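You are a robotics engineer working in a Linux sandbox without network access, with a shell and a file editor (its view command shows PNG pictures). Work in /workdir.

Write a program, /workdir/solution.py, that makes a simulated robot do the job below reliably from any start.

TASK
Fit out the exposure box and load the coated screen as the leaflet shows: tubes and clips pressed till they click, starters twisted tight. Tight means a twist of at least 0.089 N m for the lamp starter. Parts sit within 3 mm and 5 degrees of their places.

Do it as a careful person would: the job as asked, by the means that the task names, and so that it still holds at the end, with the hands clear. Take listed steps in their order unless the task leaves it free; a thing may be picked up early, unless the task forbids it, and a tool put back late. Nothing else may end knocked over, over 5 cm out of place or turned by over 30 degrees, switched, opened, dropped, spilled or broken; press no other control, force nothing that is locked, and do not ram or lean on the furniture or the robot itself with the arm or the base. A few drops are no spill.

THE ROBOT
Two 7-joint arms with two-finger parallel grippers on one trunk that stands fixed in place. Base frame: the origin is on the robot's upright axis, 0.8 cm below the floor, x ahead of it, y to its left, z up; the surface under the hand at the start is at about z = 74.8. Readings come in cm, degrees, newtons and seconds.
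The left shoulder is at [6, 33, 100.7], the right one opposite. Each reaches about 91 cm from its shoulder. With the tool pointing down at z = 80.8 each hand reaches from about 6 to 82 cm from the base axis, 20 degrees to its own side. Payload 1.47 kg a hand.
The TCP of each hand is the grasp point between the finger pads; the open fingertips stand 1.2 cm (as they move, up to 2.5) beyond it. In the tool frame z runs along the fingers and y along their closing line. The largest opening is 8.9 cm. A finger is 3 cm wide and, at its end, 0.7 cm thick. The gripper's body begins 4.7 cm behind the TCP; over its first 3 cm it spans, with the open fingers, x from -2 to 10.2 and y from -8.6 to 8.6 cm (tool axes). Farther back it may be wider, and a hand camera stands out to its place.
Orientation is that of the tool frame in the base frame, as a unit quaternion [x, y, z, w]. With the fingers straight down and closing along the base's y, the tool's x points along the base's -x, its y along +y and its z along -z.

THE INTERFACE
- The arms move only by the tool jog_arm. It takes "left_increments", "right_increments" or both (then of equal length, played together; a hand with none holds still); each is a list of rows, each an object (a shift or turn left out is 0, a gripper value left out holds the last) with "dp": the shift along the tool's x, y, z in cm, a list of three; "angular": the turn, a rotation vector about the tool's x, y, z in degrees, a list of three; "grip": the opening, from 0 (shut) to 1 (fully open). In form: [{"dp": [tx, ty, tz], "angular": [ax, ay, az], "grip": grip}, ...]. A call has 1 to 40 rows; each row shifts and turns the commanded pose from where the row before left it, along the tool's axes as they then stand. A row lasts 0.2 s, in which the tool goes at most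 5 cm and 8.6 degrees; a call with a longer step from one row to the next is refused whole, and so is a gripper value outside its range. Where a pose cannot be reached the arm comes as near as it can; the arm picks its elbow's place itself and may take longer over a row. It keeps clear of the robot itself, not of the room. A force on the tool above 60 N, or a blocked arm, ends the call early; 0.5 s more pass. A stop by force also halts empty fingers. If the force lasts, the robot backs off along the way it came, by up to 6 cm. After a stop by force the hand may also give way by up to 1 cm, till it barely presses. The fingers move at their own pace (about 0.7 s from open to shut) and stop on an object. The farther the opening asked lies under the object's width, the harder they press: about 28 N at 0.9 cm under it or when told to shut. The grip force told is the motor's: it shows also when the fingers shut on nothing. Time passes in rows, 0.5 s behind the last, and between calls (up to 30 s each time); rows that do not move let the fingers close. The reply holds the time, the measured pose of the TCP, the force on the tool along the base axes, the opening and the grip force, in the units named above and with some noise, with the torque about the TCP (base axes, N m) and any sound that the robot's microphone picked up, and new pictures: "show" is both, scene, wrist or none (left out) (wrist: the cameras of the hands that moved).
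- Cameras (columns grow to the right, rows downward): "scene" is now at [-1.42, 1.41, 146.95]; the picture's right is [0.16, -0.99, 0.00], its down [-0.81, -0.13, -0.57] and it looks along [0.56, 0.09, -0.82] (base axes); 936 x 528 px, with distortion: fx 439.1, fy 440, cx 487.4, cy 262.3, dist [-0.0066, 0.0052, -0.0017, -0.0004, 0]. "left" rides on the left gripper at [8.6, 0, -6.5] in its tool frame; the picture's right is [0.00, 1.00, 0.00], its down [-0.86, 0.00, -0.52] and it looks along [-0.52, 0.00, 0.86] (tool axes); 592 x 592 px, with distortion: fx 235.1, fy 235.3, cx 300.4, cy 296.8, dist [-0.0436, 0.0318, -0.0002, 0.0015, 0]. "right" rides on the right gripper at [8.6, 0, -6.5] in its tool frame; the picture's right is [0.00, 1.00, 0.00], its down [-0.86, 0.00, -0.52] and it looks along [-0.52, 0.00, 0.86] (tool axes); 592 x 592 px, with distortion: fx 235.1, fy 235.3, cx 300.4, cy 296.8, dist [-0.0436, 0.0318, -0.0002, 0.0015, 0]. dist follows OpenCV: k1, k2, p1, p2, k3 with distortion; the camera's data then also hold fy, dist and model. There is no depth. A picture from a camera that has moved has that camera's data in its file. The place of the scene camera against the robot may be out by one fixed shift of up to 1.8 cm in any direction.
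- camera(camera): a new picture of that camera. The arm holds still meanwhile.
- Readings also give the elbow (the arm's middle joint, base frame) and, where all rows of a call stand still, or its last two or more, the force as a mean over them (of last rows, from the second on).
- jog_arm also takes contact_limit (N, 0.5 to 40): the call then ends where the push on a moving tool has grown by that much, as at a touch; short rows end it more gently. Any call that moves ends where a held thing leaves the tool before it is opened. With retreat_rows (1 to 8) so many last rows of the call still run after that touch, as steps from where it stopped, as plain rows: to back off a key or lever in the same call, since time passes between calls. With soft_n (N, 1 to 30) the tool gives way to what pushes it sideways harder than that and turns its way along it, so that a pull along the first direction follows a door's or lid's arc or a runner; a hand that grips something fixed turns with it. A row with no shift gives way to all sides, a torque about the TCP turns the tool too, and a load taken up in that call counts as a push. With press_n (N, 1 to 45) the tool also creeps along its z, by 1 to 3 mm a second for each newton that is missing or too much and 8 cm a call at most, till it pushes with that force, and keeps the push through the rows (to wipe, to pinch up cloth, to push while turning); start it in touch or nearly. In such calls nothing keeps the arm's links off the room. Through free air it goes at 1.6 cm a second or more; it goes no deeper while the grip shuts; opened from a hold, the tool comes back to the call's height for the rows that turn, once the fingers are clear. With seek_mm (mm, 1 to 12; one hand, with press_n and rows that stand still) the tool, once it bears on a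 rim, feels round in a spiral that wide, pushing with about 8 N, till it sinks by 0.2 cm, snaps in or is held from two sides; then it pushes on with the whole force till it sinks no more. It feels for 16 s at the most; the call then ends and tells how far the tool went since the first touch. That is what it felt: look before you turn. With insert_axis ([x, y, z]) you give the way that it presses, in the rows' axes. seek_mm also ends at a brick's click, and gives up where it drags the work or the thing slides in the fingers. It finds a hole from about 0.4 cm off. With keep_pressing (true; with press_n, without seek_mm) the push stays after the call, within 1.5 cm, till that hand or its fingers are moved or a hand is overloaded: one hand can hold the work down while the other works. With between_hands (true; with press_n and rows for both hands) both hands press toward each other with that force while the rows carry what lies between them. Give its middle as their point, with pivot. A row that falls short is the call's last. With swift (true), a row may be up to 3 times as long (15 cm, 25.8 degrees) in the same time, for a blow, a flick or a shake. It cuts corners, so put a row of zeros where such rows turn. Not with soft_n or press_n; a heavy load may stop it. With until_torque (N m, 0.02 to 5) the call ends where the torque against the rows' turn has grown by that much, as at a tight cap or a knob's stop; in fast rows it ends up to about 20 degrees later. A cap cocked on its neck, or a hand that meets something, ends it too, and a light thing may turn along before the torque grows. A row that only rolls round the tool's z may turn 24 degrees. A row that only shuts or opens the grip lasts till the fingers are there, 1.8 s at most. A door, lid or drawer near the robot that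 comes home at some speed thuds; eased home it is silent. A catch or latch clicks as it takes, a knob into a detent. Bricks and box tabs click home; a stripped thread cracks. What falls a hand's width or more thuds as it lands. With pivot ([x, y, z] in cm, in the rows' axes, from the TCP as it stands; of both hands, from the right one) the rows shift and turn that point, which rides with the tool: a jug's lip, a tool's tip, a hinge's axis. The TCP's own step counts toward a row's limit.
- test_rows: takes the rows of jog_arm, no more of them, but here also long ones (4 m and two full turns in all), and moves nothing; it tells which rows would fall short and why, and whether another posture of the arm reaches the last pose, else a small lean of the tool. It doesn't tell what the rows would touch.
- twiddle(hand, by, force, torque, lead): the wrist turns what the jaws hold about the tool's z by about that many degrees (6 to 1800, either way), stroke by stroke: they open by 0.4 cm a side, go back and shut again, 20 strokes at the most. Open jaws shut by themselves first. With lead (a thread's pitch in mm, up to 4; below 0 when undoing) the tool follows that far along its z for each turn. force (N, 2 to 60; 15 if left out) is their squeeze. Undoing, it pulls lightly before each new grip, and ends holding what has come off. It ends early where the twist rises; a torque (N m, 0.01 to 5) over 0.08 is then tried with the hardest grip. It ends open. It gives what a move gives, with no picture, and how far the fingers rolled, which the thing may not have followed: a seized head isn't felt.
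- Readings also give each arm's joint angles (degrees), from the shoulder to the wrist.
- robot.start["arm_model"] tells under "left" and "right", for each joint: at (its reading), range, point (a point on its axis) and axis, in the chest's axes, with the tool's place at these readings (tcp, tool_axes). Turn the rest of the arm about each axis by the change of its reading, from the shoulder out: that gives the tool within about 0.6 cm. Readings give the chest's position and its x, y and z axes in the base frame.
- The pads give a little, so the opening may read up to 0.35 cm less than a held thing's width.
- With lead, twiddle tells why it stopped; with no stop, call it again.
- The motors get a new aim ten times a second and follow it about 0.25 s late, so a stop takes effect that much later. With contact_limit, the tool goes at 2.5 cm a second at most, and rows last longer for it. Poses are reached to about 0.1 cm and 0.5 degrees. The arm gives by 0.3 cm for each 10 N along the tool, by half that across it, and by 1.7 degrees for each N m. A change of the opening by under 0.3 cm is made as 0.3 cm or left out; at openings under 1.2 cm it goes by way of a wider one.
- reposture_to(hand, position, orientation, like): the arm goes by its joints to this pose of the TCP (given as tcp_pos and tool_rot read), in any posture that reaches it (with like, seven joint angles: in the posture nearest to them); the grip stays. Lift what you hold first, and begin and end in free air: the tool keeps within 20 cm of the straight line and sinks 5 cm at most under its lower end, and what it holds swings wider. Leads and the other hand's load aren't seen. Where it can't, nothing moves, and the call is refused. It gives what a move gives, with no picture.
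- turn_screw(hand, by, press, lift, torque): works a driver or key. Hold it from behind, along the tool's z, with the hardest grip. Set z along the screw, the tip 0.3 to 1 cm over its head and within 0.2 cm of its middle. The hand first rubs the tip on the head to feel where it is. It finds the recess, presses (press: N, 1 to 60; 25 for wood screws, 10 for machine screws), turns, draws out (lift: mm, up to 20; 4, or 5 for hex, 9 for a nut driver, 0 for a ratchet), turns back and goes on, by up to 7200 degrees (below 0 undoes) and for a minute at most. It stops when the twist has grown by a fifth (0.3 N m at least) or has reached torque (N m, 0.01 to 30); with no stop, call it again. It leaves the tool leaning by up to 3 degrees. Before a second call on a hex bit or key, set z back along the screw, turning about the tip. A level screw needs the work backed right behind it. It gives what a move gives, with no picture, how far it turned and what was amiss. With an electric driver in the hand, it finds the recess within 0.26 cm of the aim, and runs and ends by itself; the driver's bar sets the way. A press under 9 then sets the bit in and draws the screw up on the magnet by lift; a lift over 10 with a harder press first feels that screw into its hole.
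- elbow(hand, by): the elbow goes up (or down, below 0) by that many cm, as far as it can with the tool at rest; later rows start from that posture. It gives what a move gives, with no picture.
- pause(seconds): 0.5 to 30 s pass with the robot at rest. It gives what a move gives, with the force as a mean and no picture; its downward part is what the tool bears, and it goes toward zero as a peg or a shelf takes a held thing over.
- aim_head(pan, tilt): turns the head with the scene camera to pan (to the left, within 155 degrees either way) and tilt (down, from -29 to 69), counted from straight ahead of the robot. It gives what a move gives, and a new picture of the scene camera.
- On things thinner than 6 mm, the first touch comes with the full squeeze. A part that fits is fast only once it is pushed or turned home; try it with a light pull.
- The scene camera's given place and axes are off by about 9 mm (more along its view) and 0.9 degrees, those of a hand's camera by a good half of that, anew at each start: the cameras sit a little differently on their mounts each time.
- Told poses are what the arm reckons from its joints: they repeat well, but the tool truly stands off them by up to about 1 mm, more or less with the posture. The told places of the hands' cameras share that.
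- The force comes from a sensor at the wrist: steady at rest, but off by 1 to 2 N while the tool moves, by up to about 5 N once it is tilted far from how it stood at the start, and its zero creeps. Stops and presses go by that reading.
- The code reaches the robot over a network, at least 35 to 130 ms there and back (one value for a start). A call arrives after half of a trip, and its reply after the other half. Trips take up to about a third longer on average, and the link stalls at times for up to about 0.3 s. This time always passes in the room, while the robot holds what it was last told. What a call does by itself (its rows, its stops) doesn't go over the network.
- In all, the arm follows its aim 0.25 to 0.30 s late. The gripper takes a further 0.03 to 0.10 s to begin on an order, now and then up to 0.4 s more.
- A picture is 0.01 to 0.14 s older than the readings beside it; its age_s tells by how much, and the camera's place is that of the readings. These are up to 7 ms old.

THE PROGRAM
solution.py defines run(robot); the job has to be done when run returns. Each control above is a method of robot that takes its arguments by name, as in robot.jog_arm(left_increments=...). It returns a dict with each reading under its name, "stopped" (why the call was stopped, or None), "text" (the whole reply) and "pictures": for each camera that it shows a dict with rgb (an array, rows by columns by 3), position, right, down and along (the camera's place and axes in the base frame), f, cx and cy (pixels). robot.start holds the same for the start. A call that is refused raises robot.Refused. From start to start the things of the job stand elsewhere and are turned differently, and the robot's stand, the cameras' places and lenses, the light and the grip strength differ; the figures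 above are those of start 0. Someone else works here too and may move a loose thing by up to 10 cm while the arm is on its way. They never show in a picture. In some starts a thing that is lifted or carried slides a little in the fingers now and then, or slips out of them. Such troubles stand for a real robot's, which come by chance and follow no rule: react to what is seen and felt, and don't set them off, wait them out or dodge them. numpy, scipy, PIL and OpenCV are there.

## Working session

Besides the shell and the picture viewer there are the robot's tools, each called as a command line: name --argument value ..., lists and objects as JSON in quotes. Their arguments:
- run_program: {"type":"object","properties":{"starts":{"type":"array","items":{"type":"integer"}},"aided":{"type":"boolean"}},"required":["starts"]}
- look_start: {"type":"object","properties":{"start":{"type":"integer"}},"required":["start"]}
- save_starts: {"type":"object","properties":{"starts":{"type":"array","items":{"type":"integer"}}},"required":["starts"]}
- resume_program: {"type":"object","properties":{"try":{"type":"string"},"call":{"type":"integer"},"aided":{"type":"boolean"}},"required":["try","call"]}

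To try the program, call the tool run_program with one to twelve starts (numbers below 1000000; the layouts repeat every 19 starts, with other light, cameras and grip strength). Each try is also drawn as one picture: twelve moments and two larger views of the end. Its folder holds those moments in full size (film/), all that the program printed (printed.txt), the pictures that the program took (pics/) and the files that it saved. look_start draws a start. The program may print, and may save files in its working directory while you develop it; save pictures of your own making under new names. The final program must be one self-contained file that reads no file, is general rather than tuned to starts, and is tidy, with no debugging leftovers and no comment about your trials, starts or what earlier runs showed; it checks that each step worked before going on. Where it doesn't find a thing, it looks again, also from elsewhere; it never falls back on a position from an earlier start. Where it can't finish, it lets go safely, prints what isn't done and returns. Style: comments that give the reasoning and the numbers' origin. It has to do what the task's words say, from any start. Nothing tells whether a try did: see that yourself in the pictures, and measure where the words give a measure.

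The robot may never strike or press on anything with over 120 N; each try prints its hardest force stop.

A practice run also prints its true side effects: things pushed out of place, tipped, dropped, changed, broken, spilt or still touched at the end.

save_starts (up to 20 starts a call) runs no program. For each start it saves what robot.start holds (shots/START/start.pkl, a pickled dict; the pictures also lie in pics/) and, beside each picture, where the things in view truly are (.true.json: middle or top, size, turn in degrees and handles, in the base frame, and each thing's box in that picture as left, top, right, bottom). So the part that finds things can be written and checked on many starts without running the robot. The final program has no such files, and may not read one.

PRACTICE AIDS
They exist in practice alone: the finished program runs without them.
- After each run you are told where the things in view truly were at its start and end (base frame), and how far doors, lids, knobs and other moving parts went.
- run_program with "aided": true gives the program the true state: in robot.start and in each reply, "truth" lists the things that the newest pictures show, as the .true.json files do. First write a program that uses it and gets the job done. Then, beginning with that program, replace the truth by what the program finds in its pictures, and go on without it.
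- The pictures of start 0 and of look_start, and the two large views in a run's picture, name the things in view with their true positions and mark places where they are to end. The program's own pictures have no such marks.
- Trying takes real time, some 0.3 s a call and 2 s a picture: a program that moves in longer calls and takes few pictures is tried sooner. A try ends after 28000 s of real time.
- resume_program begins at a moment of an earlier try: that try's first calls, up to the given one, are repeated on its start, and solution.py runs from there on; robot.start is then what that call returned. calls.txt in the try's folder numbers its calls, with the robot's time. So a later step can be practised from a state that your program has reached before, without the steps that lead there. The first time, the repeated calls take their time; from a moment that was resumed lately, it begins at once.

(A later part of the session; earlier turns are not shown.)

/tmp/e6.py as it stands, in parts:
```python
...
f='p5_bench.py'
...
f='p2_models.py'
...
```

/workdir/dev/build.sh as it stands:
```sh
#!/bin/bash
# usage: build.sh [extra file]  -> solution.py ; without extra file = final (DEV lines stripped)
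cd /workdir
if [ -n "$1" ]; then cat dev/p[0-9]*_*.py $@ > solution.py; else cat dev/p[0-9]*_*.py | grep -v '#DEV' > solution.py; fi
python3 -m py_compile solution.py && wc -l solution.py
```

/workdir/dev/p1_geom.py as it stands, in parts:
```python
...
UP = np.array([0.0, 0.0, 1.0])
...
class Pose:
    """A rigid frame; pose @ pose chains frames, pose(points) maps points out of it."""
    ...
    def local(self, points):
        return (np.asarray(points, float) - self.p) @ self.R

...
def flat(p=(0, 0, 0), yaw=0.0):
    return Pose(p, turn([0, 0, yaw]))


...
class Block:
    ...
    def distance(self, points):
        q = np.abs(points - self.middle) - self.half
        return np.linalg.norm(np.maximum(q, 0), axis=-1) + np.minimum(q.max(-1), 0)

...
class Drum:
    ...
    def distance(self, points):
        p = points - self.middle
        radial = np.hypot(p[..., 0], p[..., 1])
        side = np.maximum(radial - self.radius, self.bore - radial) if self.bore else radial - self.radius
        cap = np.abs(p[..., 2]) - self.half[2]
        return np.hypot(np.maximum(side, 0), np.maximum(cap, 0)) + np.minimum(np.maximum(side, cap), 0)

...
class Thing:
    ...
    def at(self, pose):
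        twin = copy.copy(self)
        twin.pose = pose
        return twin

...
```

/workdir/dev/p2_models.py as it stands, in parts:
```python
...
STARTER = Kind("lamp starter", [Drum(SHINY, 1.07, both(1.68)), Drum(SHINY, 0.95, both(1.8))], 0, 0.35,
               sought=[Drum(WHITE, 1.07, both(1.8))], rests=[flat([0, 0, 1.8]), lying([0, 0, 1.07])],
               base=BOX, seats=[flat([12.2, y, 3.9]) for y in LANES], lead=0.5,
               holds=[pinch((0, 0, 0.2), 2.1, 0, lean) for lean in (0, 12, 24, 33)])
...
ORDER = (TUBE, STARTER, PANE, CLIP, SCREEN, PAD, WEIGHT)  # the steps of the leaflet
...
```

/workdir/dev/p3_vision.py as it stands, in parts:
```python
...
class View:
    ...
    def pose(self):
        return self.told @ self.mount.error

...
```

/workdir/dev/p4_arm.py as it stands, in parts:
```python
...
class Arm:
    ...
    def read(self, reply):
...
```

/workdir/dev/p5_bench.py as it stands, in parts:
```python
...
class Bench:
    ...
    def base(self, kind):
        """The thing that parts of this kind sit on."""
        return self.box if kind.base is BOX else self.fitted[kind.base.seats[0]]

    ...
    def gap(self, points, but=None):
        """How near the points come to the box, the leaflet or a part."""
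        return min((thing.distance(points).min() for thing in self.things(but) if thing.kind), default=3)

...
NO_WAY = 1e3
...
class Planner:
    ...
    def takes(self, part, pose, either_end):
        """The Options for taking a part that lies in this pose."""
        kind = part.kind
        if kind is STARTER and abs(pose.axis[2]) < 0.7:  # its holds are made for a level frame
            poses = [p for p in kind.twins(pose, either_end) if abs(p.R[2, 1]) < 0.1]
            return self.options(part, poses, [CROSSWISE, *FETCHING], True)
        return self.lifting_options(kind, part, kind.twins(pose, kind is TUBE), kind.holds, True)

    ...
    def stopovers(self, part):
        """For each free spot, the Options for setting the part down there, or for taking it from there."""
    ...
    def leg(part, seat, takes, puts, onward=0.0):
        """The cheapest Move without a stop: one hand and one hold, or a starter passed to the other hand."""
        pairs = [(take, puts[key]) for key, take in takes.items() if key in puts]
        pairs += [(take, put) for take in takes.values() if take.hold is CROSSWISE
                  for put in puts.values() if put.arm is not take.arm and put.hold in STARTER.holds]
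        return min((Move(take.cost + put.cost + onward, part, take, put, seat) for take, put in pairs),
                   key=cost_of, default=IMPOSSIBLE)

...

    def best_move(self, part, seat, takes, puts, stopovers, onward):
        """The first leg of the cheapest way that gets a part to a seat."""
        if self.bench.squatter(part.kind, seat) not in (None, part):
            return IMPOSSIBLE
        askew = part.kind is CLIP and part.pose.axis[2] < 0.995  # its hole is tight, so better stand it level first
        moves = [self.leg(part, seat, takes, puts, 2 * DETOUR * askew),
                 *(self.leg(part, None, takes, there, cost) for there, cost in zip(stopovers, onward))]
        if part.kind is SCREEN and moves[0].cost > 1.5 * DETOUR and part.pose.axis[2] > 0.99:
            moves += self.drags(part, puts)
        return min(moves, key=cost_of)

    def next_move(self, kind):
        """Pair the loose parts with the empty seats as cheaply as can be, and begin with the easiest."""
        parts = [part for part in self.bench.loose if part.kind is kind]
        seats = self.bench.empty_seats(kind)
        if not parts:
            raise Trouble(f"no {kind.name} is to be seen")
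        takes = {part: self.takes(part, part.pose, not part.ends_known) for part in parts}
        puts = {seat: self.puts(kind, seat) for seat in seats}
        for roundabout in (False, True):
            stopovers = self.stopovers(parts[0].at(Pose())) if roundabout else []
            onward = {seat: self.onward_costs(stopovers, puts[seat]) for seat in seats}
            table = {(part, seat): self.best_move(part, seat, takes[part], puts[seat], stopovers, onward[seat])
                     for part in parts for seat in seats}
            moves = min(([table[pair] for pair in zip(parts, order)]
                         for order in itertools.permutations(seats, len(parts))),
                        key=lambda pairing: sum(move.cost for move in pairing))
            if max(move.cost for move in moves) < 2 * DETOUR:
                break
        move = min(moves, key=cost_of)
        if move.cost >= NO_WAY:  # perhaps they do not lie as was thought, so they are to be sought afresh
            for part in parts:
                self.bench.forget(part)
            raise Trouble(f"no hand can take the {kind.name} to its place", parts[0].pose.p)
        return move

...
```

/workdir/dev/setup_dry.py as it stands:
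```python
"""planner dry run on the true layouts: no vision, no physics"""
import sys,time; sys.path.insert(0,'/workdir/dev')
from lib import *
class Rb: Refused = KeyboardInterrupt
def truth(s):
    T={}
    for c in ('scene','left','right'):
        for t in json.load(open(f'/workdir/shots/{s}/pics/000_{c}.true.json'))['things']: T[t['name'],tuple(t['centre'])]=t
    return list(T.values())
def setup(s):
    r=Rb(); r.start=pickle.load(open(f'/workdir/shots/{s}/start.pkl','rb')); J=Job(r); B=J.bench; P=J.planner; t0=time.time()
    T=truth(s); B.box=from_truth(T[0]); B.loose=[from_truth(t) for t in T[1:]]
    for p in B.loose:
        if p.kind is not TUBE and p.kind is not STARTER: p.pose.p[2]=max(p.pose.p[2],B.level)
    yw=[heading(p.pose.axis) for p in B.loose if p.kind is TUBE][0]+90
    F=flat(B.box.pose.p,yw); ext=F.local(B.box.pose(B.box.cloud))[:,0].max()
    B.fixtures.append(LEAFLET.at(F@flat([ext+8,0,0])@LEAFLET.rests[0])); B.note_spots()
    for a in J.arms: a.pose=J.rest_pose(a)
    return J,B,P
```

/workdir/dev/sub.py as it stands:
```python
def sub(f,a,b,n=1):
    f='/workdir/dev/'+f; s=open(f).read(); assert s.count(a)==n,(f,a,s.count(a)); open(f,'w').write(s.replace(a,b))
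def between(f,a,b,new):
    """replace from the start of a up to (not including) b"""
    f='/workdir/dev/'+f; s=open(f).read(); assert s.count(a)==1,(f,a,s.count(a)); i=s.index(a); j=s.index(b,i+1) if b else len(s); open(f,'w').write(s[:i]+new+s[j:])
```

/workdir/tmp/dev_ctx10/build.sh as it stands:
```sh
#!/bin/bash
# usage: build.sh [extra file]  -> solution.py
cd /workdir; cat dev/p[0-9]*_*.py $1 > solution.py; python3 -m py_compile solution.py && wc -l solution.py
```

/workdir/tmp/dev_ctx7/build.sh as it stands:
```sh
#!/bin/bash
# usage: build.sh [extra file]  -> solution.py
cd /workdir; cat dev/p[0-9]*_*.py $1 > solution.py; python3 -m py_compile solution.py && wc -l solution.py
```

```bash
cd /workdir/dev; export OMP_NUM_THREADS=1 OPENBLAS_NUM_THREADS=1; cat sub.py; python3 - <<'E'
from sub import *
sub('p5_bench.py','''    def best_move(self, part, seat,''','''    def clearings(self, part, takes):
        """The Moves that set aside a neighbour which bars a hold on the part. The hand reaches 10 cm round it."""
        loose = self.bench.loose
        for other in [other for other in loose if other is not part and other.distance(part.pose.p) < 10]:
            loose.remove(other)
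            barring = len(self.takes(part, part.pose, not part.ends_known)) > len(takes)
            loose.append(other)
            holds = self.takes(other, other.pose, not other.ends_known)
            for there in self.stopovers(other) if barring else ():
                move = self.leg(other, None, holds, there)
                if move.put and other.at(move.put.pose).distance(part.pose.p) > 10:
                    yield move

    def best_move(self, part, seat,''',1)
sub('p5_bench.py','''        move = min(moves, key=cost_of)
        if move.cost >= NO_WAY:  # perhaps''','''        if all(move.cost >= NO_WAY for move in moves):
            moves += [move for part in parts for move in self.clearings(part, takes[part])]
        move = min(moves, key=cost_of)
        if move.cost >= NO_WAY:  # perhaps''',1)
E
grep -n "def distance" -A8 p1_geom.py; cat dbg.py
cat > mc2.py <<'E'
"""mc2.py KIND n layouts : put a part of that kind anywhere within 10 cm; play the planner on till it is in its seat"""
import sys; sys.path.insert(0,'/workdir/dev')
from setup_dry import *
kind=eval(sys.argv[1]); N=int(sys.argv[2]); rng=np.random.default_rng(0); tot=0; C=collections.Counter()
for s in map(int,sys.argv[3:]):
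    J,B,P=setup(s)
    for k in ORDER[:ORDER.index(kind)]:
        ps=[p for p in B.loose if p.kind is k]; B.loose=[p for p in B.loose if p.kind is not k]
        for x,p in zip(k.seats,ps+[k.at(Pose())]*4): p.pose=B.base(k).pose@x; B.fitted[x]=p
    parts=[p for p in B.loose if p.kind is kind]; rest=[p for p in B.loose if p.kind is not kind]; out=[]; homes=[p.pose for p in rest]
    for n in range(N):
        for p,h in zip(rest,homes): p.pose=h
        p=parts[rng.integers(len(parts))]; xy=p.pose.p+flat(yaw=rng.uniform(0,360))([rng.uniform(0,10),0,0])
        q=kind.at(flat([*xy[:2],B.level+0.3],rng.uniform(0,360))@kind.rests[-1 if kind is STARTER and n%3 else 0])
        B.loose=rest+[q]
        if B.gap(q.pose(q.cloud),q)<0.1 or B.box.hull.distance(B.box.pose.local(q.pose.p))<0 or min(f.distance(q.pose.p[None]+UP*.9)[0] for f in B.fixtures)<1: continue
        tot+=1
        if len(P.takes(q,q.pose,True))>3: continue
        story=[]
        try:
            for _ in range(6):
                m=P.next_move(kind); story.append(m.part.kind.name[-4:])
                if m.seat: break
                m.part.pose=m.put.pose
            else: story.append('LOOP')
        except Trouble: story.append('X%.1f'%B.box.distance(q.pose(q.cloud)).min())
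        C[tuple(story)]+=1; out.append('>'.join(story))
    print(s,out,flush=True)
print(kind.name,tot,C)
E
cd ..; (timeout 560 python3 dev/mc2.py STARTER 50 0 1 2 3 4 5 6 7 8 9 > tmp/m1.txt 2>&1 &  timeout 560 python3 dev/mc2.py STARTER 50 10 11 12 13 14 15 16 17 18 > tmp/m2.txt 2>&1; wait); cat tmp/m1.txt tmp/m2.txt
```

```text
def sub(f,a,b,n=1):
    f='/workdir/dev/'+f; s=open(f).read(); assert s.count(a)==n,(f,a,s.count(a)); open(f,'w').write(s.replace(a,b))
def between(f,a,b,new):
    """replace from the start of a up to (not including) b"""
    f='/workdir/dev/'+f; s=open(f).read(); assert s.count(a)==1,(f,a,s.count(a)); i=s.index(a); j=s.index(b,i+1) if b else len(s); open(f,'w').write(s[:i]+new+s[j:])
145:    def distance(self, points):
146-        q = np.abs(points - self.middle) - self.half
147-        return np.linalg.norm(np.maximum(q, 0), axis=-1) + np.minimum(q.max(-1), 0)
148-
149-    def cloud(self):
150-        """Points all through it, the closer together the smaller it is."""
151-        steps = [np.linspace(-h, h, 2 * int(np.sqrt(h) + 0.6) + 1) for h in self.half]
152-        return np.array(list(itertools.product(*steps))) + self.middle
153-
--
193:    def distance(self, points):
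194-        p = points - self.middle
195-        radial = np.hypot(p[..., 0], p[..., 1])
196-        side = np.maximum(radial - self.radius, self.bore - radial) if self.bore else radial - self.radius
197-        cap = np.abs(p[..., 2]) - self.half[2]
198-        return np.hypot(np.maximum(side, 0), np.maximum(cap, 0)) + np.minimum(np.maximum(side, cap), 0)
199-
200-    def cloud(self):
201-        ring = [vec(0, 0, 0)] + [flat(yaw=yaw)([self.radius, 0, 0]) for yaw in range(0, 360, 45)]
--
251:    def distance(self, points, beyond=3.0):
252-        """Signed distance of points; farther than `beyond`, that to the bounding block."""
253-        local = self.pose.local(points)
254-        result = self.hull.distance(local)
255-        near = result < beyond
256-        if near.any():
257-            local = local[near]
258-            result[near] = np.min([s.distance(local) for s in self.solids], 0)
259-        return result


# ======================= DEV logging wrapper =======================
import time as _time, pickle as _pickle, traceback as _tb
np.set_printoptions(linewidth=200, precision=2, suppress=True)
_S = dict(n=0, t=0.0, truth=[], depth=0, log=None, pic=0, job=None)
def L(*a):
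    if _S['log'] is None: _S['log'] = open('log.txt', 'w')
    print('[%d %.0f p%d]' % (_S['n'], _S['t'], _S['pic']) + ' ' * (1 + _S['depth']), *a, file=_S['log'], flush=True)
class _Proxy:
    def __init__(s, r): s._r = r; s.start = r.start; s.Refused = r.Refused
    def __getattr__(s, name):
        f = getattr(s._r, name)
        def g(**k):
            try: r = f(**k)
            except s._r.Refused as e:
                _S['n'] += 1; L('REFUSED', name, str(e)[:300]); raise
            _S['n'] += 1; _S['t'] = r.get('time_s', 0)
            if _S['t'] > 2600: raise RuntimeError('dev time cap')
            if r.get('truth'): _S['truth'] = r['truth']
            if r.get('pictures'): _S['pic'] += 1
            if r.get('stopped'): L('STOPPED', name, r['stopped'].split(':',1)[-1][:70])
            m = re.findall('heard[^\n]*', r['text'])
            if m: L(*m)
            t = [l for l in r['text'].split('\n') if l and not re.match('(left|right|time|chest|head|stopped|heard|picture)', l) or 'short' in l or 'first touch' in l]
            if t: L('TEXT', ' | '.join(t)[:300])
            if 'seek_mm' in k: L('seek:', [l for l in r['text'].split('\n') if not re.match('(left_|right_|time|chest|head|.* joints allow)', l)])
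            return r
        return g
def _true(part):
    T = _S['truth']; T = T.get('things', []) if isinstance(T, dict) else T
    c = part.pose(part.hull.middle); C = [t for t in T if t['name'] == part.kind.name and 'centre' in t]
    if not C: return ''
    t = min(C, key=lambda t: norm(vec(*t['centre']) - c))
    return 'err %s' % (c - t['centre']) + (' tilt %s' % t['tilt'] if t.get('tilt') else '')
def _d(x):
    if isinstance(x, Arm): return x.side
    if isinstance(x, Thing): return '%s@%s' % (x.kind.name if x.kind else '?', x.pose.p)
    if isinstance(x, Kind): return x.name
    if isinstance(x, Pose): return 'P%s' % x.p
    if isinstance(x, Option): return 'opt(%s c%.1f lean%.0f op%.1f %s)' % (x.arm.side, x.cost, angle_between((x.pose @ x.hold.tool).axis, -UP), x.opening, x.pose.p)
    if isinstance(x, (int, float, bool, np.floating, np.bool_)): return '%.2f' % x
    return ''
def _wrap(cls, name, after=None):
    f = getattr(cls, name)
    def g(s, *a, **k):
        L(name, *[_d(x) for x in a]); _S['depth'] += 1
        try:
            r = f(s, *a, **k)
            if after: L('=>', after(s, r, *a))
            return r
        except Trouble as e:
            if not getattr(e, 'told', 0): L('TROUBLE', e); e.told = 1
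            raise
        finally: _S['depth'] -= 1
    setattr(cls, name, g)
for _n in 'drag unwind survey look_again hand_over place set_down turn_over empty_hands feel_for_hole'.split():
    if hasattr(Job, _n): _wrap(Job, _n)
for _n in 'seat_tube seat_clip seat_starter lay_in'.split():
    _wrap(Job, _n, lambda s, r, arm, tool, *a: '%s off %s F %s M %s ' % (r, arm.pose.p - tool.p, arm.push, arm.moment) + ' '.join(s.__dict__.pop('twists', [])))
_wrap(Job, 'calibrate', lambda s, r, arm, *a: '%s %s box %s %.1f %s' % (arm.mount.error.p, turn_of(arm.mount.error.R), s.bench.box.pose.p, s.bench.box.pose.yaw, _true(s.bench.box)))
_wrap(Job, 'close_on', lambda s, r, arm, *a: 'w %.2f F %s j %s' % (arm.width, arm.push, arm.joints.round()))
_wrap(Job, 'push_home', lambda s, r, arm, tool: '%s off %s F %s' % (r, arm.pose.p - tool.p, arm.push)); _wrap(Job, 'click_in'); _wrap(Job, 'check_laid'); _wrap(Job, 'inspect'); _wrap(Job, 'wind_back'); _wrap(Job, 'holds_fast', lambda s, r, *a: r); _wrap(Job, 'tip_up', lambda s, r, arm, *a: 'tip %.0f F %s M %s w %.2f' % (arm.part.tip, arm.push, arm.moment, arm.width)); _wrap(Job, 'tip', lambda s, r, arm, *a: 'F %s M %s w %.2f' % (arm.push, arm.moment, arm.width))
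_wrap(Arm, 'press', lambda s, r, *a: '%.2f F %s click %s' % (r, s.push, s.clicked))
_wrap(Arm, 'reposture'); _wrap(Job, 'pick', lambda s, r, part, take, put: '%s WEIGHT %s %.1f w %.2f' % (r, part.kind.name, part.weight, take.arm.width))
_wrap(Bench, 'review', lambda s, r, *a: ' '.join(p.kind.name.split()[1][:3] + str(p.pose.p.round(1)) for p in s.loose))
_fit, _find = fit, Bench.find
def fit(thing, views, *a, **k):
    pose, share = _fit(thing, views, *a, **k)
    if not _S.get('quiet'): L('fit', thing.kind.name, len(views), 'step', thing.pose.step_to(pose), 'share %.2f' % share, _true(thing.at(pose)))
    if not _S.get('quiet'):
        _REC.append(dict(n=_S['n'], who=_tb.extract_stack()[-2].name, thing=_pl(thing), views=[(v.index, v.width, v.mount.error.p, v.mount.error.R, [_pl(t) for t in v.hand]) for v in views],
            others=[_pl(t) for t in a[0] if t is not thing and t not in k.get('riders', ())], args=a[1:], riders=[_pl(t) for t in k.get('riders', ())], result=(pose.p, pose.R, share), truth=_S['truth']))
    return pose, share
_REC = []
_fih = fit_in_hand
def fit_in_hand(part, tool, view, others, suspect):
    _S['quiet'] = 1; pose = _fih(part, tool, view, others, suspect); _S['quiet'] = 0
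    share = _fit(part.at(pose), [view], others, [1e-3] * 6, (2,))[1]; pin = tool @ Pose([0, 0, 1.5]); d = pin.inv() @ pose @ part.pose.inv() @ pin
    L('in hand', part.kind.name, 'step', d.p, turn_of(d.R).round(1), 'share %.2f' % share, 'was', _true(part), 'now', _true(part.at(pose)))
    _REC.append(dict(n=_S['n'], who='measure_grasp', thing=_pl(part), views=[(v.index, v.width, v.mount.error.p, v.mount.error.R, [_pl(t) for t in v.hand]) for v in [view]],
            others=[_pl(t) for t in others], riders=[], result=(pose.p, pose.R, share), truth=_S['truth']))
    return pose
def _pl(t): return (t.kind.name if t.kind else None, t.pose.p, t.pose.R)
_look = Arm.look
def _l(s):
    v = _look(s); v.index = _S['pic']; v.width = s.width; return v
Arm.look = _l
def _qfind(s, kind, *a, **k):
    _S['quiet'] = 1
    try: r = _find(s, kind, *a, **k)
    finally: _S['quiet'] = 0
    L('find', kind.name, len(r), np.sort([t[1] for t in s.tried])[::-1][:7])
    return r
Bench.find = _qfind
_fit_all = Job.fit_all
def _save(job, name):
    robot = job.robot
    for o in (job, *job.arms): o.robot = None
    try: L('STATE', name)
    finally:
        for o in (job, *job.arms): o.robot = robot
def _fa(s, kind):
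    L('=====', kind.name); return _fit_all(s, kind)
Job.fit_all = _fa
_do_all = Job.do_all
def _da(s):
    try: _do_all(s)
    except Trouble: raise
    except Exception:
        L(_tb.format_exc()); print(_tb.format_exc()[-700:]); raise
Job.do_all = _da
_run = run
def run(robot):
    t0 = _time.process_time()
    try: _run(_Proxy(robot))
    except Exception:
        L(_tb.format_exc()); print(_tb.format_exc()[-700:])
    _pickle.dump(_REC, open('fits.pkl', 'wb'))
    print('calls %d pics %d time %.0f cpu %.0f' % (_S['n'], _S['pic'], _S['t'], _time.process_time() - t0))
Traceback (most recent call last):
  File "/workdir/dev/mc2.py", line 22, in <module>
    m=P.next_move(kind); story.append(m.part.kind.name[-4:])
  File "all_src", line 1418, in next_move
  File "all_src", line 1378, in clearings
  File "all_src", line 258, in distance
TypeError: 'numpy.float64' object does not support item assignment
Traceback (most recent call last):
  File "/workdir/dev/mc2.py", line 22, in <module>
    m=P.next_move(kind); story.append(m.part.kind.name[-4:])
  File "all_src", line 1418, in next_move
  File "all_src", line 1378, in clearings
  File "all_src", line 258, in distance
TypeError: 'numpy.float64' object does not support item assignment
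```

```bash
cd /workdir/dev; export OMP_NUM_THREADS=1 OPENBLAS_NUM_THREADS=1; python3 - <<'E'
from sub import *
between('p5_bench.py','    def clearings(','    def best_move(','''    def clearings(self, part, takes):
        """The Moves that set aside a neighbour which bars a hold on the part. The hand spans 10 cm to a side."""
        loose, points = self.bench.loose, part.pose(part.cloud)
        for other in [other for other in loose if other is not part and other.distance(points).min() < 10]:
            loose.remove(other)
            without = self.takes(part, part.pose, not part.ends_known)
            loose.append(other)
            if len(without) > len(takes):
                holds = self.takes(other, other.pose, not other.ends_known)
                moves = [self.leg(other, None, holds, there) for there in self.stopovers(other)]
                yield from (move for move in moves if move.put and other.at(move.put.pose).distance(points).min() > 10)

''')
E
cd ..; (timeout 570 python3 dev/mc2.py STARTER 50 0 1 2 3 4 5 6 7 8 9 > tmp/m1.txt 2>&1 &  timeout 570 python3 dev/mc2.py STARTER 50 10 11 12 13 14 15 16 17 18 > tmp/m2.txt 2>&1; wait); cat tmp/m1.txt tmp/m2.txt
```

```text
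0 ['ight>rter', 'rter>rter', 'ight>rter', 'rter']
1 ['rter>rter']
2 ['rter', 'rter>rter', 'rter>rter', 'rter']
3 []
4 ['ight>rter', 'rter']
5 ['ight>rter']
6 ['ight>X0.6', 'ight>rter', 'rter>rter', 'X0.4', 'ight>rter', 'ight>rter']
7 ['rter']
8 ['rter']
9 []
lamp starter 398 Counter({('ight', 'rter'): 7, ('rter',): 6, ('rter', 'rter'): 5, ('ight', 'X0.6'): 1, ('X0.4',): 1})
10 ['ight>rter']
11 ['ight>rter', 'ight>rter']
12 ['rter', 'rter>rter', 'rter>rter', 'rter', 'ight>rter>rter', 'rter>rter']
13 ['ight>rter>rter']
14 ['ight>rter', 'ight>rter', 'clip>rter>rter', 'rter>rter']
15 ['rter', 'rter>rter']
16 ['rter>rter']
17 ['rter>rter']
18 []
lamp starter 361 Counter({('rter', 'rter'): 7, ('ight', 'rter'): 5, ('rter',): 3, ('ight', 'rter', 'rter'): 2, ('clip', 'rter', 'rter'): 1})
```

```bash
cd /workdir; export OMP_NUM_THREADS=1 OPENBLAS_NUM_THREADS=1; (timeout 570 python3 dev/mc2.py CLIP 40 0 1 2 3 4 5 6 7 8 9 > tmp/m1.txt 2>&1 &  timeout 570 python3 dev/mc2.py CLIP 40 10 11 12 13 14 15 16 17 18 > tmp/m2.txt 2>&1; wait); cat tmp/m1.txt tmp/m2.txt; dev/build.sh dev/dbg.py
```

```text
0 ['ight>clip']
1 []
2 [' pad>clip']
3 []
4 []
5 []
6 []
7 []
8 ['clip']
9 []
pane clip 339 Counter({('ight', 'clip'): 1, (' pad', 'clip'): 1, ('clip',): 1})
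10 ['ight>clip']
11 [' pad>clip']
12 []
13 []
14 []
15 ['clip', 'clip']
16 []
17 ['clip']
18 []
pane clip 301 Counter({('clip',): 3, ('ight', 'clip'): 1, (' pad', 'clip'): 1})
2175 solution.py
```

run_program --starts '[143,150,140]' --aided true

```text
start 143: the program ran to its end; ended at 1565 s after 957 calls; force stops 0; side effects: none; picture: runs/050_start143/film.png
truly, at the start (base frame, cm): exposure box middle [51.5, 25.8, 78.7], turned -83.0 degrees; acrylic pane middle [40.5, 65.8, 76.9], turned -87.0 degrees; coated screen middle [71.7, 68.6, 76.5], turned -169.0 degrees; pressure pad middle [72.7, -8.7, 78.2], turned -87.0 degrees; steel weight middle [62.2, 1.3, 78.5], turned 93.0 degrees; steel weight middle [62.6, -6.7, 78.5], turned 93.0 degrees; lamp tube middle [41.1, -10.3, 76.7], turned -87.0 degrees; lamp tube middle [45.8, -10.1, 76.7], turned -87.0 degrees; lamp tube middle [50.5, -9.8, 76.7], turned -87.0 degrees; lamp starter middle [59.1, 7.1, 75.9], turned -153.0 degrees; lamp starter middle [56.9, -3.7, 76.4], turned 101.0 degrees; lamp starter middle [56.5, -8.8, 77.2], turned 93.0 degrees; pane clip middle [57.3, -15.7, 76.3], turned -50.0 degrees; pane clip middle [60.3, -23.3, 76.3], turned 171.0 degrees; pane clip middle [63.3, -14.4, 76.3], turned 93.0 degrees; pane clip middle [71.4, -31.8, 75.7], turned 154.0 degrees
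truly, at the end (base frame, cm): exposure box middle [51.7, 26.0, 78.7], turned -84.0 degrees; acrylic pane middle [51.7, 26.0, 82.5], turned -83.0 degrees; coated screen middle [51.8, 26.0, 82.6], turned 97.0 degrees; pressure pad middle [51.7, 26.0, 84.4], turned -83.0 degrees; steel weight middle [50.7, 33.9, 87.8], turned 130.0 degrees; steel weight middle [52.6, 18.1, 87.8], turned 99.0 degrees; lamp tube middle [45.2, 28.3, 77.9], turned -84.0 degrees; lamp tube middle [57.5, 29.6, 77.9], turned -84.0 degrees; lamp starter middle [46.9, 13.2, 78.6], turned -54.0 degrees; lamp starter middle [59.2, 14.5, 78.6], turned 69.0 degrees; pane clip middle [63.5, 38.4, 82.5], turned -4.0 degrees; pane clip middle [37.5, 35.4, 82.5], turned 172.0 degrees; pane clip middle [65.9, 16.5, 82.5], turned 129.0 degrees; pane clip middle [39.9, 13.6, 82.5], turned -152.0 degrees; pane board middle [49.9, 66.3, 75.1], turned -87.0 degrees
Looking again, since something is in the hand's way.
All parts are fitted.
calls 957 pics 109 time 1565 cpu 94

start 150: the program ran to its end; ended at 1712 s after 1062 calls; force stops 0; side effects: none; picture: runs/050_start150/film.png
truly, at the start (base frame, cm): exposure box middle [52.7, 25.0, 77.1], turned 17.0 degrees; acrylic pane middle [37.6, 60.4, 75.4], turned -71.0 degrees; coated screen middle [62.0, 70.6, 74.9], turned 90.0 degrees; pressure pad middle [81.1, -4.5, 76.6], turned 23.0 degrees; steel weight middle [70.6, 5.3, 77.0], turned 158.0 degrees; steel weight middle [64.5, -7.5, 77.0], turned 104.0 degrees; lamp tube middle [44.1, -15.3, 75.1], turned -76.0 degrees; lamp tube middle [48.7, -14.1, 75.1], turned -76.0 degrees; lamp tube middle [53.2, -12.9, 75.1], turned -76.0 degrees; lamp starter middle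 [68.2, -16.5, 74.9], turned 53.0 degrees; lamp starter middle [57.6, -5.5, 75.6], turned 104.0 degrees; lamp starter middle [56.8, -10.4, 74.9], turned -118.0 degrees; pane clip middle [61.9, -17.5, 74.8], turned -34.0 degrees; pane clip middle [55.6, -27.2, 74.7], turned -157.0 degrees; pane clip middle [50.0, 1.6, 74.5], turned -53.0 degrees; pane clip middle [75.5, -27.1, 74.2], turned -157.0 degrees
truly, at the end (base frame, cm): exposure box middle [52.4, 24.5, 77.1], turned 16.0 degrees; acrylic pane middle [52.4, 24.4, 81.0], turned -164.0 degrees; coated screen middle [52.4, 24.5, 81.0], turned 16.0 degrees; pressure pad middle [52.3, 24.4, 82.9], turned 16.0 degrees; steel weight middle [60.1, 26.6, 86.2], turned 174.0 degrees; steel weight middle [44.8, 22.3, 86.2], turned 135.0 degrees; lamp tube middle [47.9, 29.6, 76.3], turned 16.0 degrees; lamp tube middle [49.5, 23.7, 76.3], turned 16.0 degrees; lamp tube middle [51.2, 17.7, 76.3], turned 16.0 degrees; lamp starter middle [62.5, 33.7, 77.0], turned -117.0 degrees; pane clip middle [45.3, 8.9, 80.9], turned -4.0 degrees; pane clip middle [66.5, 14.8, 80.9], turned -21.0 degrees; pane clip middle [59.5, 40.0, 80.9], turned 23.0 degrees; pane clip middle [38.3, 34.1, 80.9], turned -97.0 degrees; pane board middle [43.0, 62.8, 73.5], turned -76.0 degrees
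Looking again, since the lamp starter is not where it was.
All parts are fitted.
calls 1062 pics 123 time 1712 cpu 104

start 140: the program ran to its end; ended at 1407 s after 886 calls; force stops 0; side effects: none; picture: runs/050_start140/film.png
truly, at the start (base frame, cm): exposure box middle [56.5, 11.4, 77.5], turned -90.0 degrees; acrylic pane middle [47.2, 51.2, 75.8], turned -87.0 degrees; coated screen middle [70.1, 52.5, 75.3], turned -87.0 degrees; pressure pad middle [71.7, -22.2, 77.0], turned -90.0 degrees; steel weight middle [61.7, -11.6, 77.4], turned 90.0 degrees; steel weight middle [62.4, -22.0, 77.4], turned 140.0 degrees; lamp tube middle [40.1, -22.1, 75.5], turned -90.0 degrees; lamp tube middle [44.8, -22.1, 75.5], turned -90.0 degrees; lamp tube middle [49.5, -22.1, 75.5], turned -90.0 degrees; lamp starter middle [36.3, -26.6, 75.3], turned 90.0 degrees; lamp starter middle [55.5, -16.0, 76.0], turned 90.0 degrees; lamp starter middle [55.5, -21.4, 76.0], turned 90.0 degrees; pane clip middle [55.9, -11.1, 75.2], turned -62.0 degrees; pane clip middle [52.5, -37.0, 74.9], turned -70.0 degrees; pane clip middle [63.7, -31.5, 75.2], turned 9.0 degrees; pane clip middle [72.4, -43.1, 74.6], turned -145.0 degrees
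truly, at the end (base frame, cm): exposure box middle [56.5, 11.4, 77.5], turned -90.0 degrees; acrylic pane middle [56.5, 11.4, 81.4], turned -90.0 degrees; coated screen middle [56.6, 11.4, 81.4], turned 90.0 degrees; pressure pad middle [56.5, 11.5, 83.3], turned -91.0 degrees; steel weight middle [56.6, 19.4, 86.6], turned 119.0 degrees; steel weight middle [56.4, 3.4, 86.6], turned 154.0 degrees; lamp tube middle [62.7, 14.4, 76.7], turned -90.0 degrees; lamp tube middle [50.3, 14.4, 76.7], turned -90.0 degrees; lamp starter middle [62.6, -0.8, 77.4], turned -9.0 degrees; lamp starter middle [50.2, -0.8, 77.4], turned 75.0 degrees; lamp starter middle [56.4, -0.8, 77.4], turned 75.0 degrees; pane clip middle [69.5, 0.3, 81.3], turned -167.0 degrees; pane clip middle [69.6, 22.3, 81.3], turned 67.0 degrees; pane clip middle [43.4, 22.4, 81.3], turned 69.0 degrees; pane clip middle [43.3, 0.4, 81.3], turned -81.0 degrees; pane board middle [56.6, 51.7, 73.9], turned -87.0 degrees
Looking again, since the coated screen is not in its place.
Looking again, since the steel weight slipped out of the fingers.
Looking again, since the steel weight is not in its place.
All parts are fitted.
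calls 886 pics 119 time 1406 cpu 102
```

```bash
cd /workdir; cp -r runs/050_start1* data/; grep -n "=====" runs/050_start143/log.txt; awk '/===== lamp starter/,/===== acrylic/' runs/050_start143/log.txt | grep -v "fit \|find \|press\|in hand" | cut -c1-190 | head -70
```

```text
105:[33 87 p15]  ===== lamp tube
181:[208 356 p27]  ===== lamp starter
274:[506 814 p49]  ===== acrylic pane
400:[592 964 p63]  ===== pane clip
517:[765 1248 p79]  ===== coated screen
644:[836 1370 p88]  ===== pressure pad
665:[882 1438 p94]  ===== steel weight
[208 356 p27]  ===== lamp starter
[208 356 p27]  pick lamp starter@[56.48 -8.83 77.2 ] opt(left c0.0 lean0 op3.7 [56.48 -8.83 77.2 ]) opt(left c1.2 lean0 op2.7 [59.19 14.47 78.69])
[221 376 p29]   close_on left lamp starter@[56.49 -8.83 77.23] 
[222 378 p29]    => w 2.11 F [-0.   0.1  0. ] j [ 32.  48.  11.  75. -10.  58.  -0.]
[223 379 p29]   => True WEIGHT lamp starter 0.3 w 2.11
[223 379 p29]  place opt(left c1.2 lean0 op2.7 [59.19 14.47 78.69]) P[12.2  6.2  3.9]
[231 391 p31]   seat_starter left P[59.17 14.48 81.43]
[238 400 p31]     => 0.02 F [ 0.3 -1.4  4.3] click False
[260 426 p31]    => True off [ 0.04 -0.02 -0.07] F [ 0.6 -0.6  3.5] M [0.05 0.02 0.22] 8:0.01 16:0.02 24:0.01 32:0.01 40:0.00 48:0.01 56:0.01 64:0.01 72:0.03 80:0.03 83:0.05 86:0.05 86:0.03 
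[262 429 p31]  pick lamp starter@[56.9  -3.76 76.45] opt(left c0.6 lean0 op3.7 [56.9  -3.76 76.45]) opt(right c1.2 lean0 op2.7 [53.03 13.73 78.71])
[276 450 p33]   close_on left lamp starter@[56.88 -3.75 76.53] 
[277 451 p33]    => w 2.11 F [ 0.3 -0.1  0. ] j [  13.   46.   31.   89.  -27.   53. -117.]
[278 453 p33]   => True WEIGHT lamp starter 0.4 w 2.11
[278 453 p33]  hand_over left 
[283 472 p34]   close_on right lamp starter@[45.   -2.29 95.84] 
[284 474 p34]    => w 2.11 F [ 0.3 -0.2  0.5] j [  36.   -7.  -12.  132.   52.   49. -100.]
[286 476 p34]  place opt(right c1.2 lean0 op2.7 [53.03 13.73 78.71]) P[12.2  0.   3.9]
[296 494 p36]   seat_starter right P[53.07 13.73 81.43]
[303 503 p36]     => -0.13 F [0.5 0.1 5.1] click False
[336 543 p36]    => False off [ 0.18 -0.12 -0.12] F [-0.48  0.02  4.9 ] M [0.04 0.1  0.  ] 8:0.01 16:-0.00 24:-0.00 32:0.01 40:-0.00 48:-0.00 56:0.01 64:0.02 72:0.00 80:0.01 83:0.00 86:0.01 
[336 543 p36]   holds_fast right P[53.07 13.73 81.43]
[342 550 p36]    => False
[343 552 p36]   turn_over right
[343 552 p36]    hand_over right 
[350 569 p37]     close_on left lamp starter@[44.95 -2.29 95.61] 
[351 570 p37]      => w 2.07 F [-1.4  -1.18 -0.64] j [ 11.  -1.  16. 131.  67.  46.  70.]
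[353 573 p37]    set_down opt(left c1.2 lean0 op3.7 [50.48 -9.84 76.43])
[369 607 p39]      => 0.01 F [-0.5   0.69  3.9 ] click False
[371 610 p39]  pick lamp starter@[59.1   7.03 75.83] opt(left c1.0 lean0 op3.7 [59.1   7.03 75.83]) opt(right c1.2 lean0 op2.7 [53.09 13.66 78.62])
[385 630 p41]   close_on left lamp starter@[59.17  7.12 75.85] 
[386 631 p41]    => w 2.11 F [-2.9 -0.8  6.4] j [  9.  41.  22.  94. -19.  49. -24.]
[387 632 p41]   => True WEIGHT lamp starter 2.1 w 2.11
[387 632 p41]  hand_over left 
[394 650 p42]   close_on right lamp starter@[45.01 -2.54 95.56] 
[395 652 p42]    => w 2.11 F [0.22 0.34 0.58] j [ 72. -10. -47. 133.  47.  45. -98.]
[397 654 p42]  place opt(right c1.2 lean0 op2.7 [53.09 13.66 78.62]) P[12.2  0.   3.9]
[407 672 p44]   seat_starter right P[53.09 13.62 81.25]
[413 679 p44]     => 0.07 F [0.8 1.5 3.9] click False
[440 712 p44]    => True off [-0.06  0.01 -0.07] F [1.39 0.8  3.2 ] M [0.04 0.03 0.18] 8:-0.01 16:-0.00 24:0.00 32:0.00 40:-0.00 48:0.00 56:-0.00 64:-0.01 72:-0.01 80:0.04 83:0.04 86:0.02 87
[442 715 p44]  pick lamp starter@[50.5  -9.88 76.45] opt(right c1.2 lean0 op3.7 [50.5  -9.88 76.45]) opt(left c1.2 lean0 op2.7 [46.92 12.93 78.65])
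[455 733 p46]   close_on right lamp starter@[50.66 -9.82 76.47] 
[456 735 p46]    => w 2.11 F [-0.   0.2  0.4] j [ 58.  27. -30. 118.  21.  40. -78.]
[457 736 p46]   => True WEIGHT lamp starter 0.2 w 2.11
[457 736 p46]  hand_over right 
[464 755 p47]   close_on left lamp starter@[44.88  2.14 95.73] 
[465 756 p47]    => w 2.11 F [-0.33 -0.9  -1.83] j [ 52.  -8. -27. 133.  50.  46. -98.]
[467 759 p47]  place opt(left c1.2 lean0 op2.7 [46.92 12.93 78.65]) P[12.2 -6.2  3.9]
[477 779 p49]   seat_starter left P[46.84 12.96 81.47]
[483 786 p49]     => -0.03 F [-1.8  1.4  4.1] click False
[503 811 p49]    => True off [ 0.03  0.02 -0.16] F [-0.4 -0.1  5.5] M [-0.06  0.11  0.18] 8:0.01 16:0.01 24:0.01 32:0.01 40:-0.00 48:0.01 56:0.01 64:0.01 72:0.03 80:0.04 83:0.06 86:0.06 87:0
[506 814 p49]  ===== acrylic pane
```

```bash
cd /workdir; for s in 150 143; do echo == $s; python3 - <<E
import re
L=open('runs/050_start$s/log.txt').read().split('\n'); last=''
for i,l in enumerate(L):
    if re.search(r'\] +(place|=====)',l): last=l[:110]
    m=re.search(r'fit exposure box \d+ step \[([^\]]*)\]',l)
    if m:
        v=[float(x) for x in m.group(1).split()]
        if (v[0]**2+v[1]**2)**.5>0.17 and i>30: print(i,l[:130],'|',last[:60])
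E
done
```

```text
== 150
251 [396 681 p45]   fit exposure box 1 step [-0.03 -0.47  0.   -0.   -0.   -1.38] share 0.73 err [-0.06  0.02  0.04] | [370 625 p42]  place opt(left c1.2 lean0 op2.7 [66.09 22.58 
== 143
332 [540 887 p56]    fit exposure box 3 step [ 0.17  0.13 -0.    0.    0.   -0.56] share 0.76 err [ 0.03 -0.02 -0.01] | [524 846 p52]  place opt(left c2.2 lean0 op2.8 [51.55 25.8  
444 [653 1073 p70]   fit exposure box 1 step [-0.19  0.04  0.05 -0.   -0.    0.27] share 0.61 err [-0.1  -0.06 -0.04] | [651 1068 p69]  place opt(left c0.0 lean0 op3.4 [63.59 38.28
500 [738 1206 p78]   fit exposure box 1 step [ 0.18 -0.1  -0.02 -0.    0.   -0.03] share 0.96 err [ 0.09 -0.12 -0.01] | [736 1200 p77]  place opt(right c2.1 lean24 op3.4 [37.37 35.
```

```bash
cd /workdir; sed -n 236,262p runs/050_start150/log.txt | cut -c1-260; echo; sed -n 318,340p runs/050_start143/log.txt | cut -c1-200
```

```text
[368 622 p42]    => w 2.09 F [ 1.58  0.52 -0.37] j [  26.   -6.   -3.  133.   54.   48. -103.]
[370 625 p42]  place opt(left c1.2 lean0 op2.7 [66.09 22.58 77.12]) P[12.2 -6.2  3.9]
[373 636 p43]   in hand lamp starter step [ 0.09 -0.   -0.23] [ 0.  -0.1 -0. ] share 0.44 was err [ 0.05  0.09 -0.07] now err [0.11 0.16 0.16]
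[373 636 p43]   fit exposure box 1 step [-0.03  0.02  0.01 -0.    0.    0.04] share 0.85 err [-0.02 -0.02  0.03]
[375 640 p44]   in hand lamp starter step [-0.  0.  0.] [ 0.  -0.1  0. ] share 0.66 was err [0.13 0.14 0.15] now err [0.13 0.14 0.15]
[375 640 p44]   fit exposure box 2 step [-0.02  0.01  0.01  0.    0.    0.01] share 0.75 err [-0.03 -0.01  0.04]
[379 644 p44]   seat_starter left P[65.99 22.55 79.65]
[379 644 p44]    press P[65.99 22.55 79.65] 3.00
[381 646 p44]     => 0.75 F [0.4 0.3 3.2] click False
[381 646 p44]    feel_for_hole left 8.00
[382 664 p44]     TEXT the left tool went since the first touch: [-0.01, -0.68, -0.85]
[382 664 p44]     seek: ['the left tool went since the first touch: [-0.01, -0.68, -0.85]']
[383 665 p44]    => False off [ 0.12 -0.66 -0.21] F [ 1.9 -0.6  9.1] M [-0.03  0.   -0.  ] 
[383 665 p44]   holds_fast left P[65.99 22.55 79.65]
[393 677 p44]    => False
[396 681 p45]   in hand lamp starter step [-0.12  0.01 -0.33] [-0.1 -0.4  0. ] share 0.73 was err [ 0.17  0.22 -0.16] now err [0.1  0.12 0.16]
[396 681 p45]   fit exposure box 1 step [-0.03 -0.47  0.   -0.   -0.   -1.38] share 0.73 err [-0.06  0.02  0.04]
[398 684 p46]   in hand lamp starter step [0.   0.   0.01] [-0.  -0.1 -0. ] share 0.62 was err [0.06 0.11 0.11] now err [0.07 0.11 0.11]
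[398 684 p46]   fit exposure box 2 step [ 0.02  0.   -0.02  0.    0.   -0.2 ] share 0.78 err [-0.04  0.03  0.02]
[402 688 p46]   seat_starter left P[65.97 21.79 79.32]
[402 688 p46]    press P[65.97 21.79 79.32] 3.00
[405 692 p46]     => 0.71 F [-0.  -0.8  3.5] click False
[405 692 p46]    feel_for_hole left 8.00
[406 694 p46]     STOPPED jog_arm  it sank and bears again, or is held from two sides; the commanded pos
[406 694 p46]     TEXT the left tool went since the first touch: [0.03, 0.09, -0.58]
[406 694 p46]     seek: ['the left tool went since the first touch: [0.03, 0.09, -0.58]', 'stopped in row 3 (left hand): it sank and bears again, or is held from two sides; the commanded pose is now the measured one']
[427 720 p46]    => True off [ 0.06 -0.15  0.02] F [-0.38 -0.89  4.1 ] M [-0.01  0.    0.18] 8:0.01 16:0.01 24:0.02 32:0.01 40:0.01 48:0.02 56:0.01 64:0.02 72:0.03 80:0.06 83:0.06 86:0.07 89:0.07 89:0.05 90:0.06 91:0.07 91:0.05 92:0.05 92:0.15 93:0.18

[524 846 p52]   in hand acrylic pane step [-0.01 -0.    0.01] [ 1.  -0.3 -0. ] share 0.82 was err [0.21 0.   0.2 ] tilt 40 now err [ 0.08 -0.01  0.06] tilt 40
[524 846 p52]   => True WEIGHT acrylic pane 4.1 w 1.18
[524 846 p52]  place opt(left c2.2 lean0 op2.8 [51.55 25.8  81.  ]) P[0.  0.  6.2]
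[525 853 p52]   tip left P[51.55 25.8  81.  ] 10.00 0.20
[526 857 p52]    => F [-9.91 -5.65 -0.2 ] M [0.14 0.12 0.62] w 1.18
[527 858 p53]   in hand acrylic pane step [ 0.05 -0.02  0.2 ] [ 0.2 -0.8 -0.1] share 0.63 was err [ 0.13 -0.03  0.31] tilt 8 now err [0.06 0.03 0.07] tilt 8
[527 858 p53]   fit exposure box 1 step [ 0.02  0.05 -0.01  0.    0.   -0.02] share 0.72 err [ 0.06  0.05 -0.01]
[528 860 p53]   STOPPED jog_arm  the force on the tool changed by as much as was asked; the commanded 
[529 860 p53]   TROUBLE something is in the hand's way
[529 860 p53]  empty_hands
[530 862 p53]   STOPPED jog_arm  the force on the tool changed by as much as was asked; the commanded 
[530 862 p53]   tip left P[51.04 25.55 80.56] 1.00
[531 864 p53]    => F [-0.31  1.05  7.51] M [-0.03  0.1  -0.06] w 1.18
[534 869 p53]  look_again acrylic pane
[540 887 p56]   review  
[540 887 p56]    fit exposure box 3 step [ 0.17  0.13 -0.    0.    0.   -0.56] share 0.76 err [ 0.03 -0.02 -0.01]
[540 887 p56]    fit steel weight 3 step [ 0.13 -0.01  0.02 -0.33  0.15  0.01] share 0.73 err [ 0.02 -0.01  0.08]
[540 887 p56]    fit steel weight 3 step [ 0.01  0.   -0.01 -0.    0.    0.  ] share 0.73 err [ 0.02 -0.02  0.07]
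[540 887 p56]    fit steel weight 2 step [ 0.11 -0.03  0.05 -1.01  0.09  0.01] share 0.74 err [0.02 0.04 0.08]
[540 887 p56]    fit steel weight 2 step [ 0.01  0.04 -0.01 -0.    0.    0.  ] share 0.72 err [0.03 0.06 0.08]
[540 887 p56]    fit acrylic pane 3 step [-0.    0.07  0.17  0.65 -1.29 -0.17] share 0.81 err [ 0.03 -0.04  0.06]
[540 887 p56]    fit acrylic pane 3 step [-0.    0.01  0.    0.    0.    0.  ] share 0.81 err [ 0.03 -0.03  0.07]
[540 887 p56]    => scr[71.7 68.8 75.3] pad[72.7 -8.7 75.4] cli[ 71.3 -31.8  74.6] cli[ 57.2 -15.7  75.4] cli[ 63.3 -14.4  75.4] cli[ 60.2 -23.2  75.4] wei[62.3  1.3 75.5] wei[62.7 -6.6 75.5] pan[51.3
```

```bash
cd /workdir; python3 - <<'E'
import re,glob,collections
C=collections.Counter(); H=collections.defaultdict(list)
fs=sorted(set(glob.glob('data/0[345]*/log.txt')+glob.glob('runs/0[345]*/log.txt')),key=lambda f:f.split('/')[1]); seen=set()
for f in fs:
    k=f.split('/')[1]
    if k in seen or int(k[:3])<35: continue
    seen.add(k); L=open(f).read().split('\n')
    for i,l in enumerate(L):
        m=re.search(r'\]   close_on \w+ ([\w ]+)@\[([^\]]*)\]',l)
        if m and float(m.group(2).split()[2])<90 and '=> w' in L[i+1]:
            F=[float(x) for x in re.search(r'F \[([^\]]*)\]',L[i+1]).group(1).split()]; C[m.group(1)]+=1
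            if F[2]>2.5:
                nxt=[x for x in L[i+2:i+14] if 'TROUBLE' in x]
                H[m.group(1)].append((k[9:],round(F[2]),round((F[0]**2+F[1]**2)**.5),'T' if nxt else ''))
print(len(seen),C)
for k,v in H.items(): print(k,len(v),v[:30])
E
```

```text
65 Counter({'pane clip': 265, 'lamp starter': 214, 'lamp tube': 178, 'steel weight': 130, 'coated screen': 87, 'acrylic pane': 69, 'pressure pad': 66})
lamp starter 4 [('48', 5, 4, ''), ('67', 7, 4, ''), ('82', 3, 2, ''), ('143', 6, 3, '')]
acrylic pane 2 [('53', 4, 2, ''), ('77', 3, 1, '')]
```

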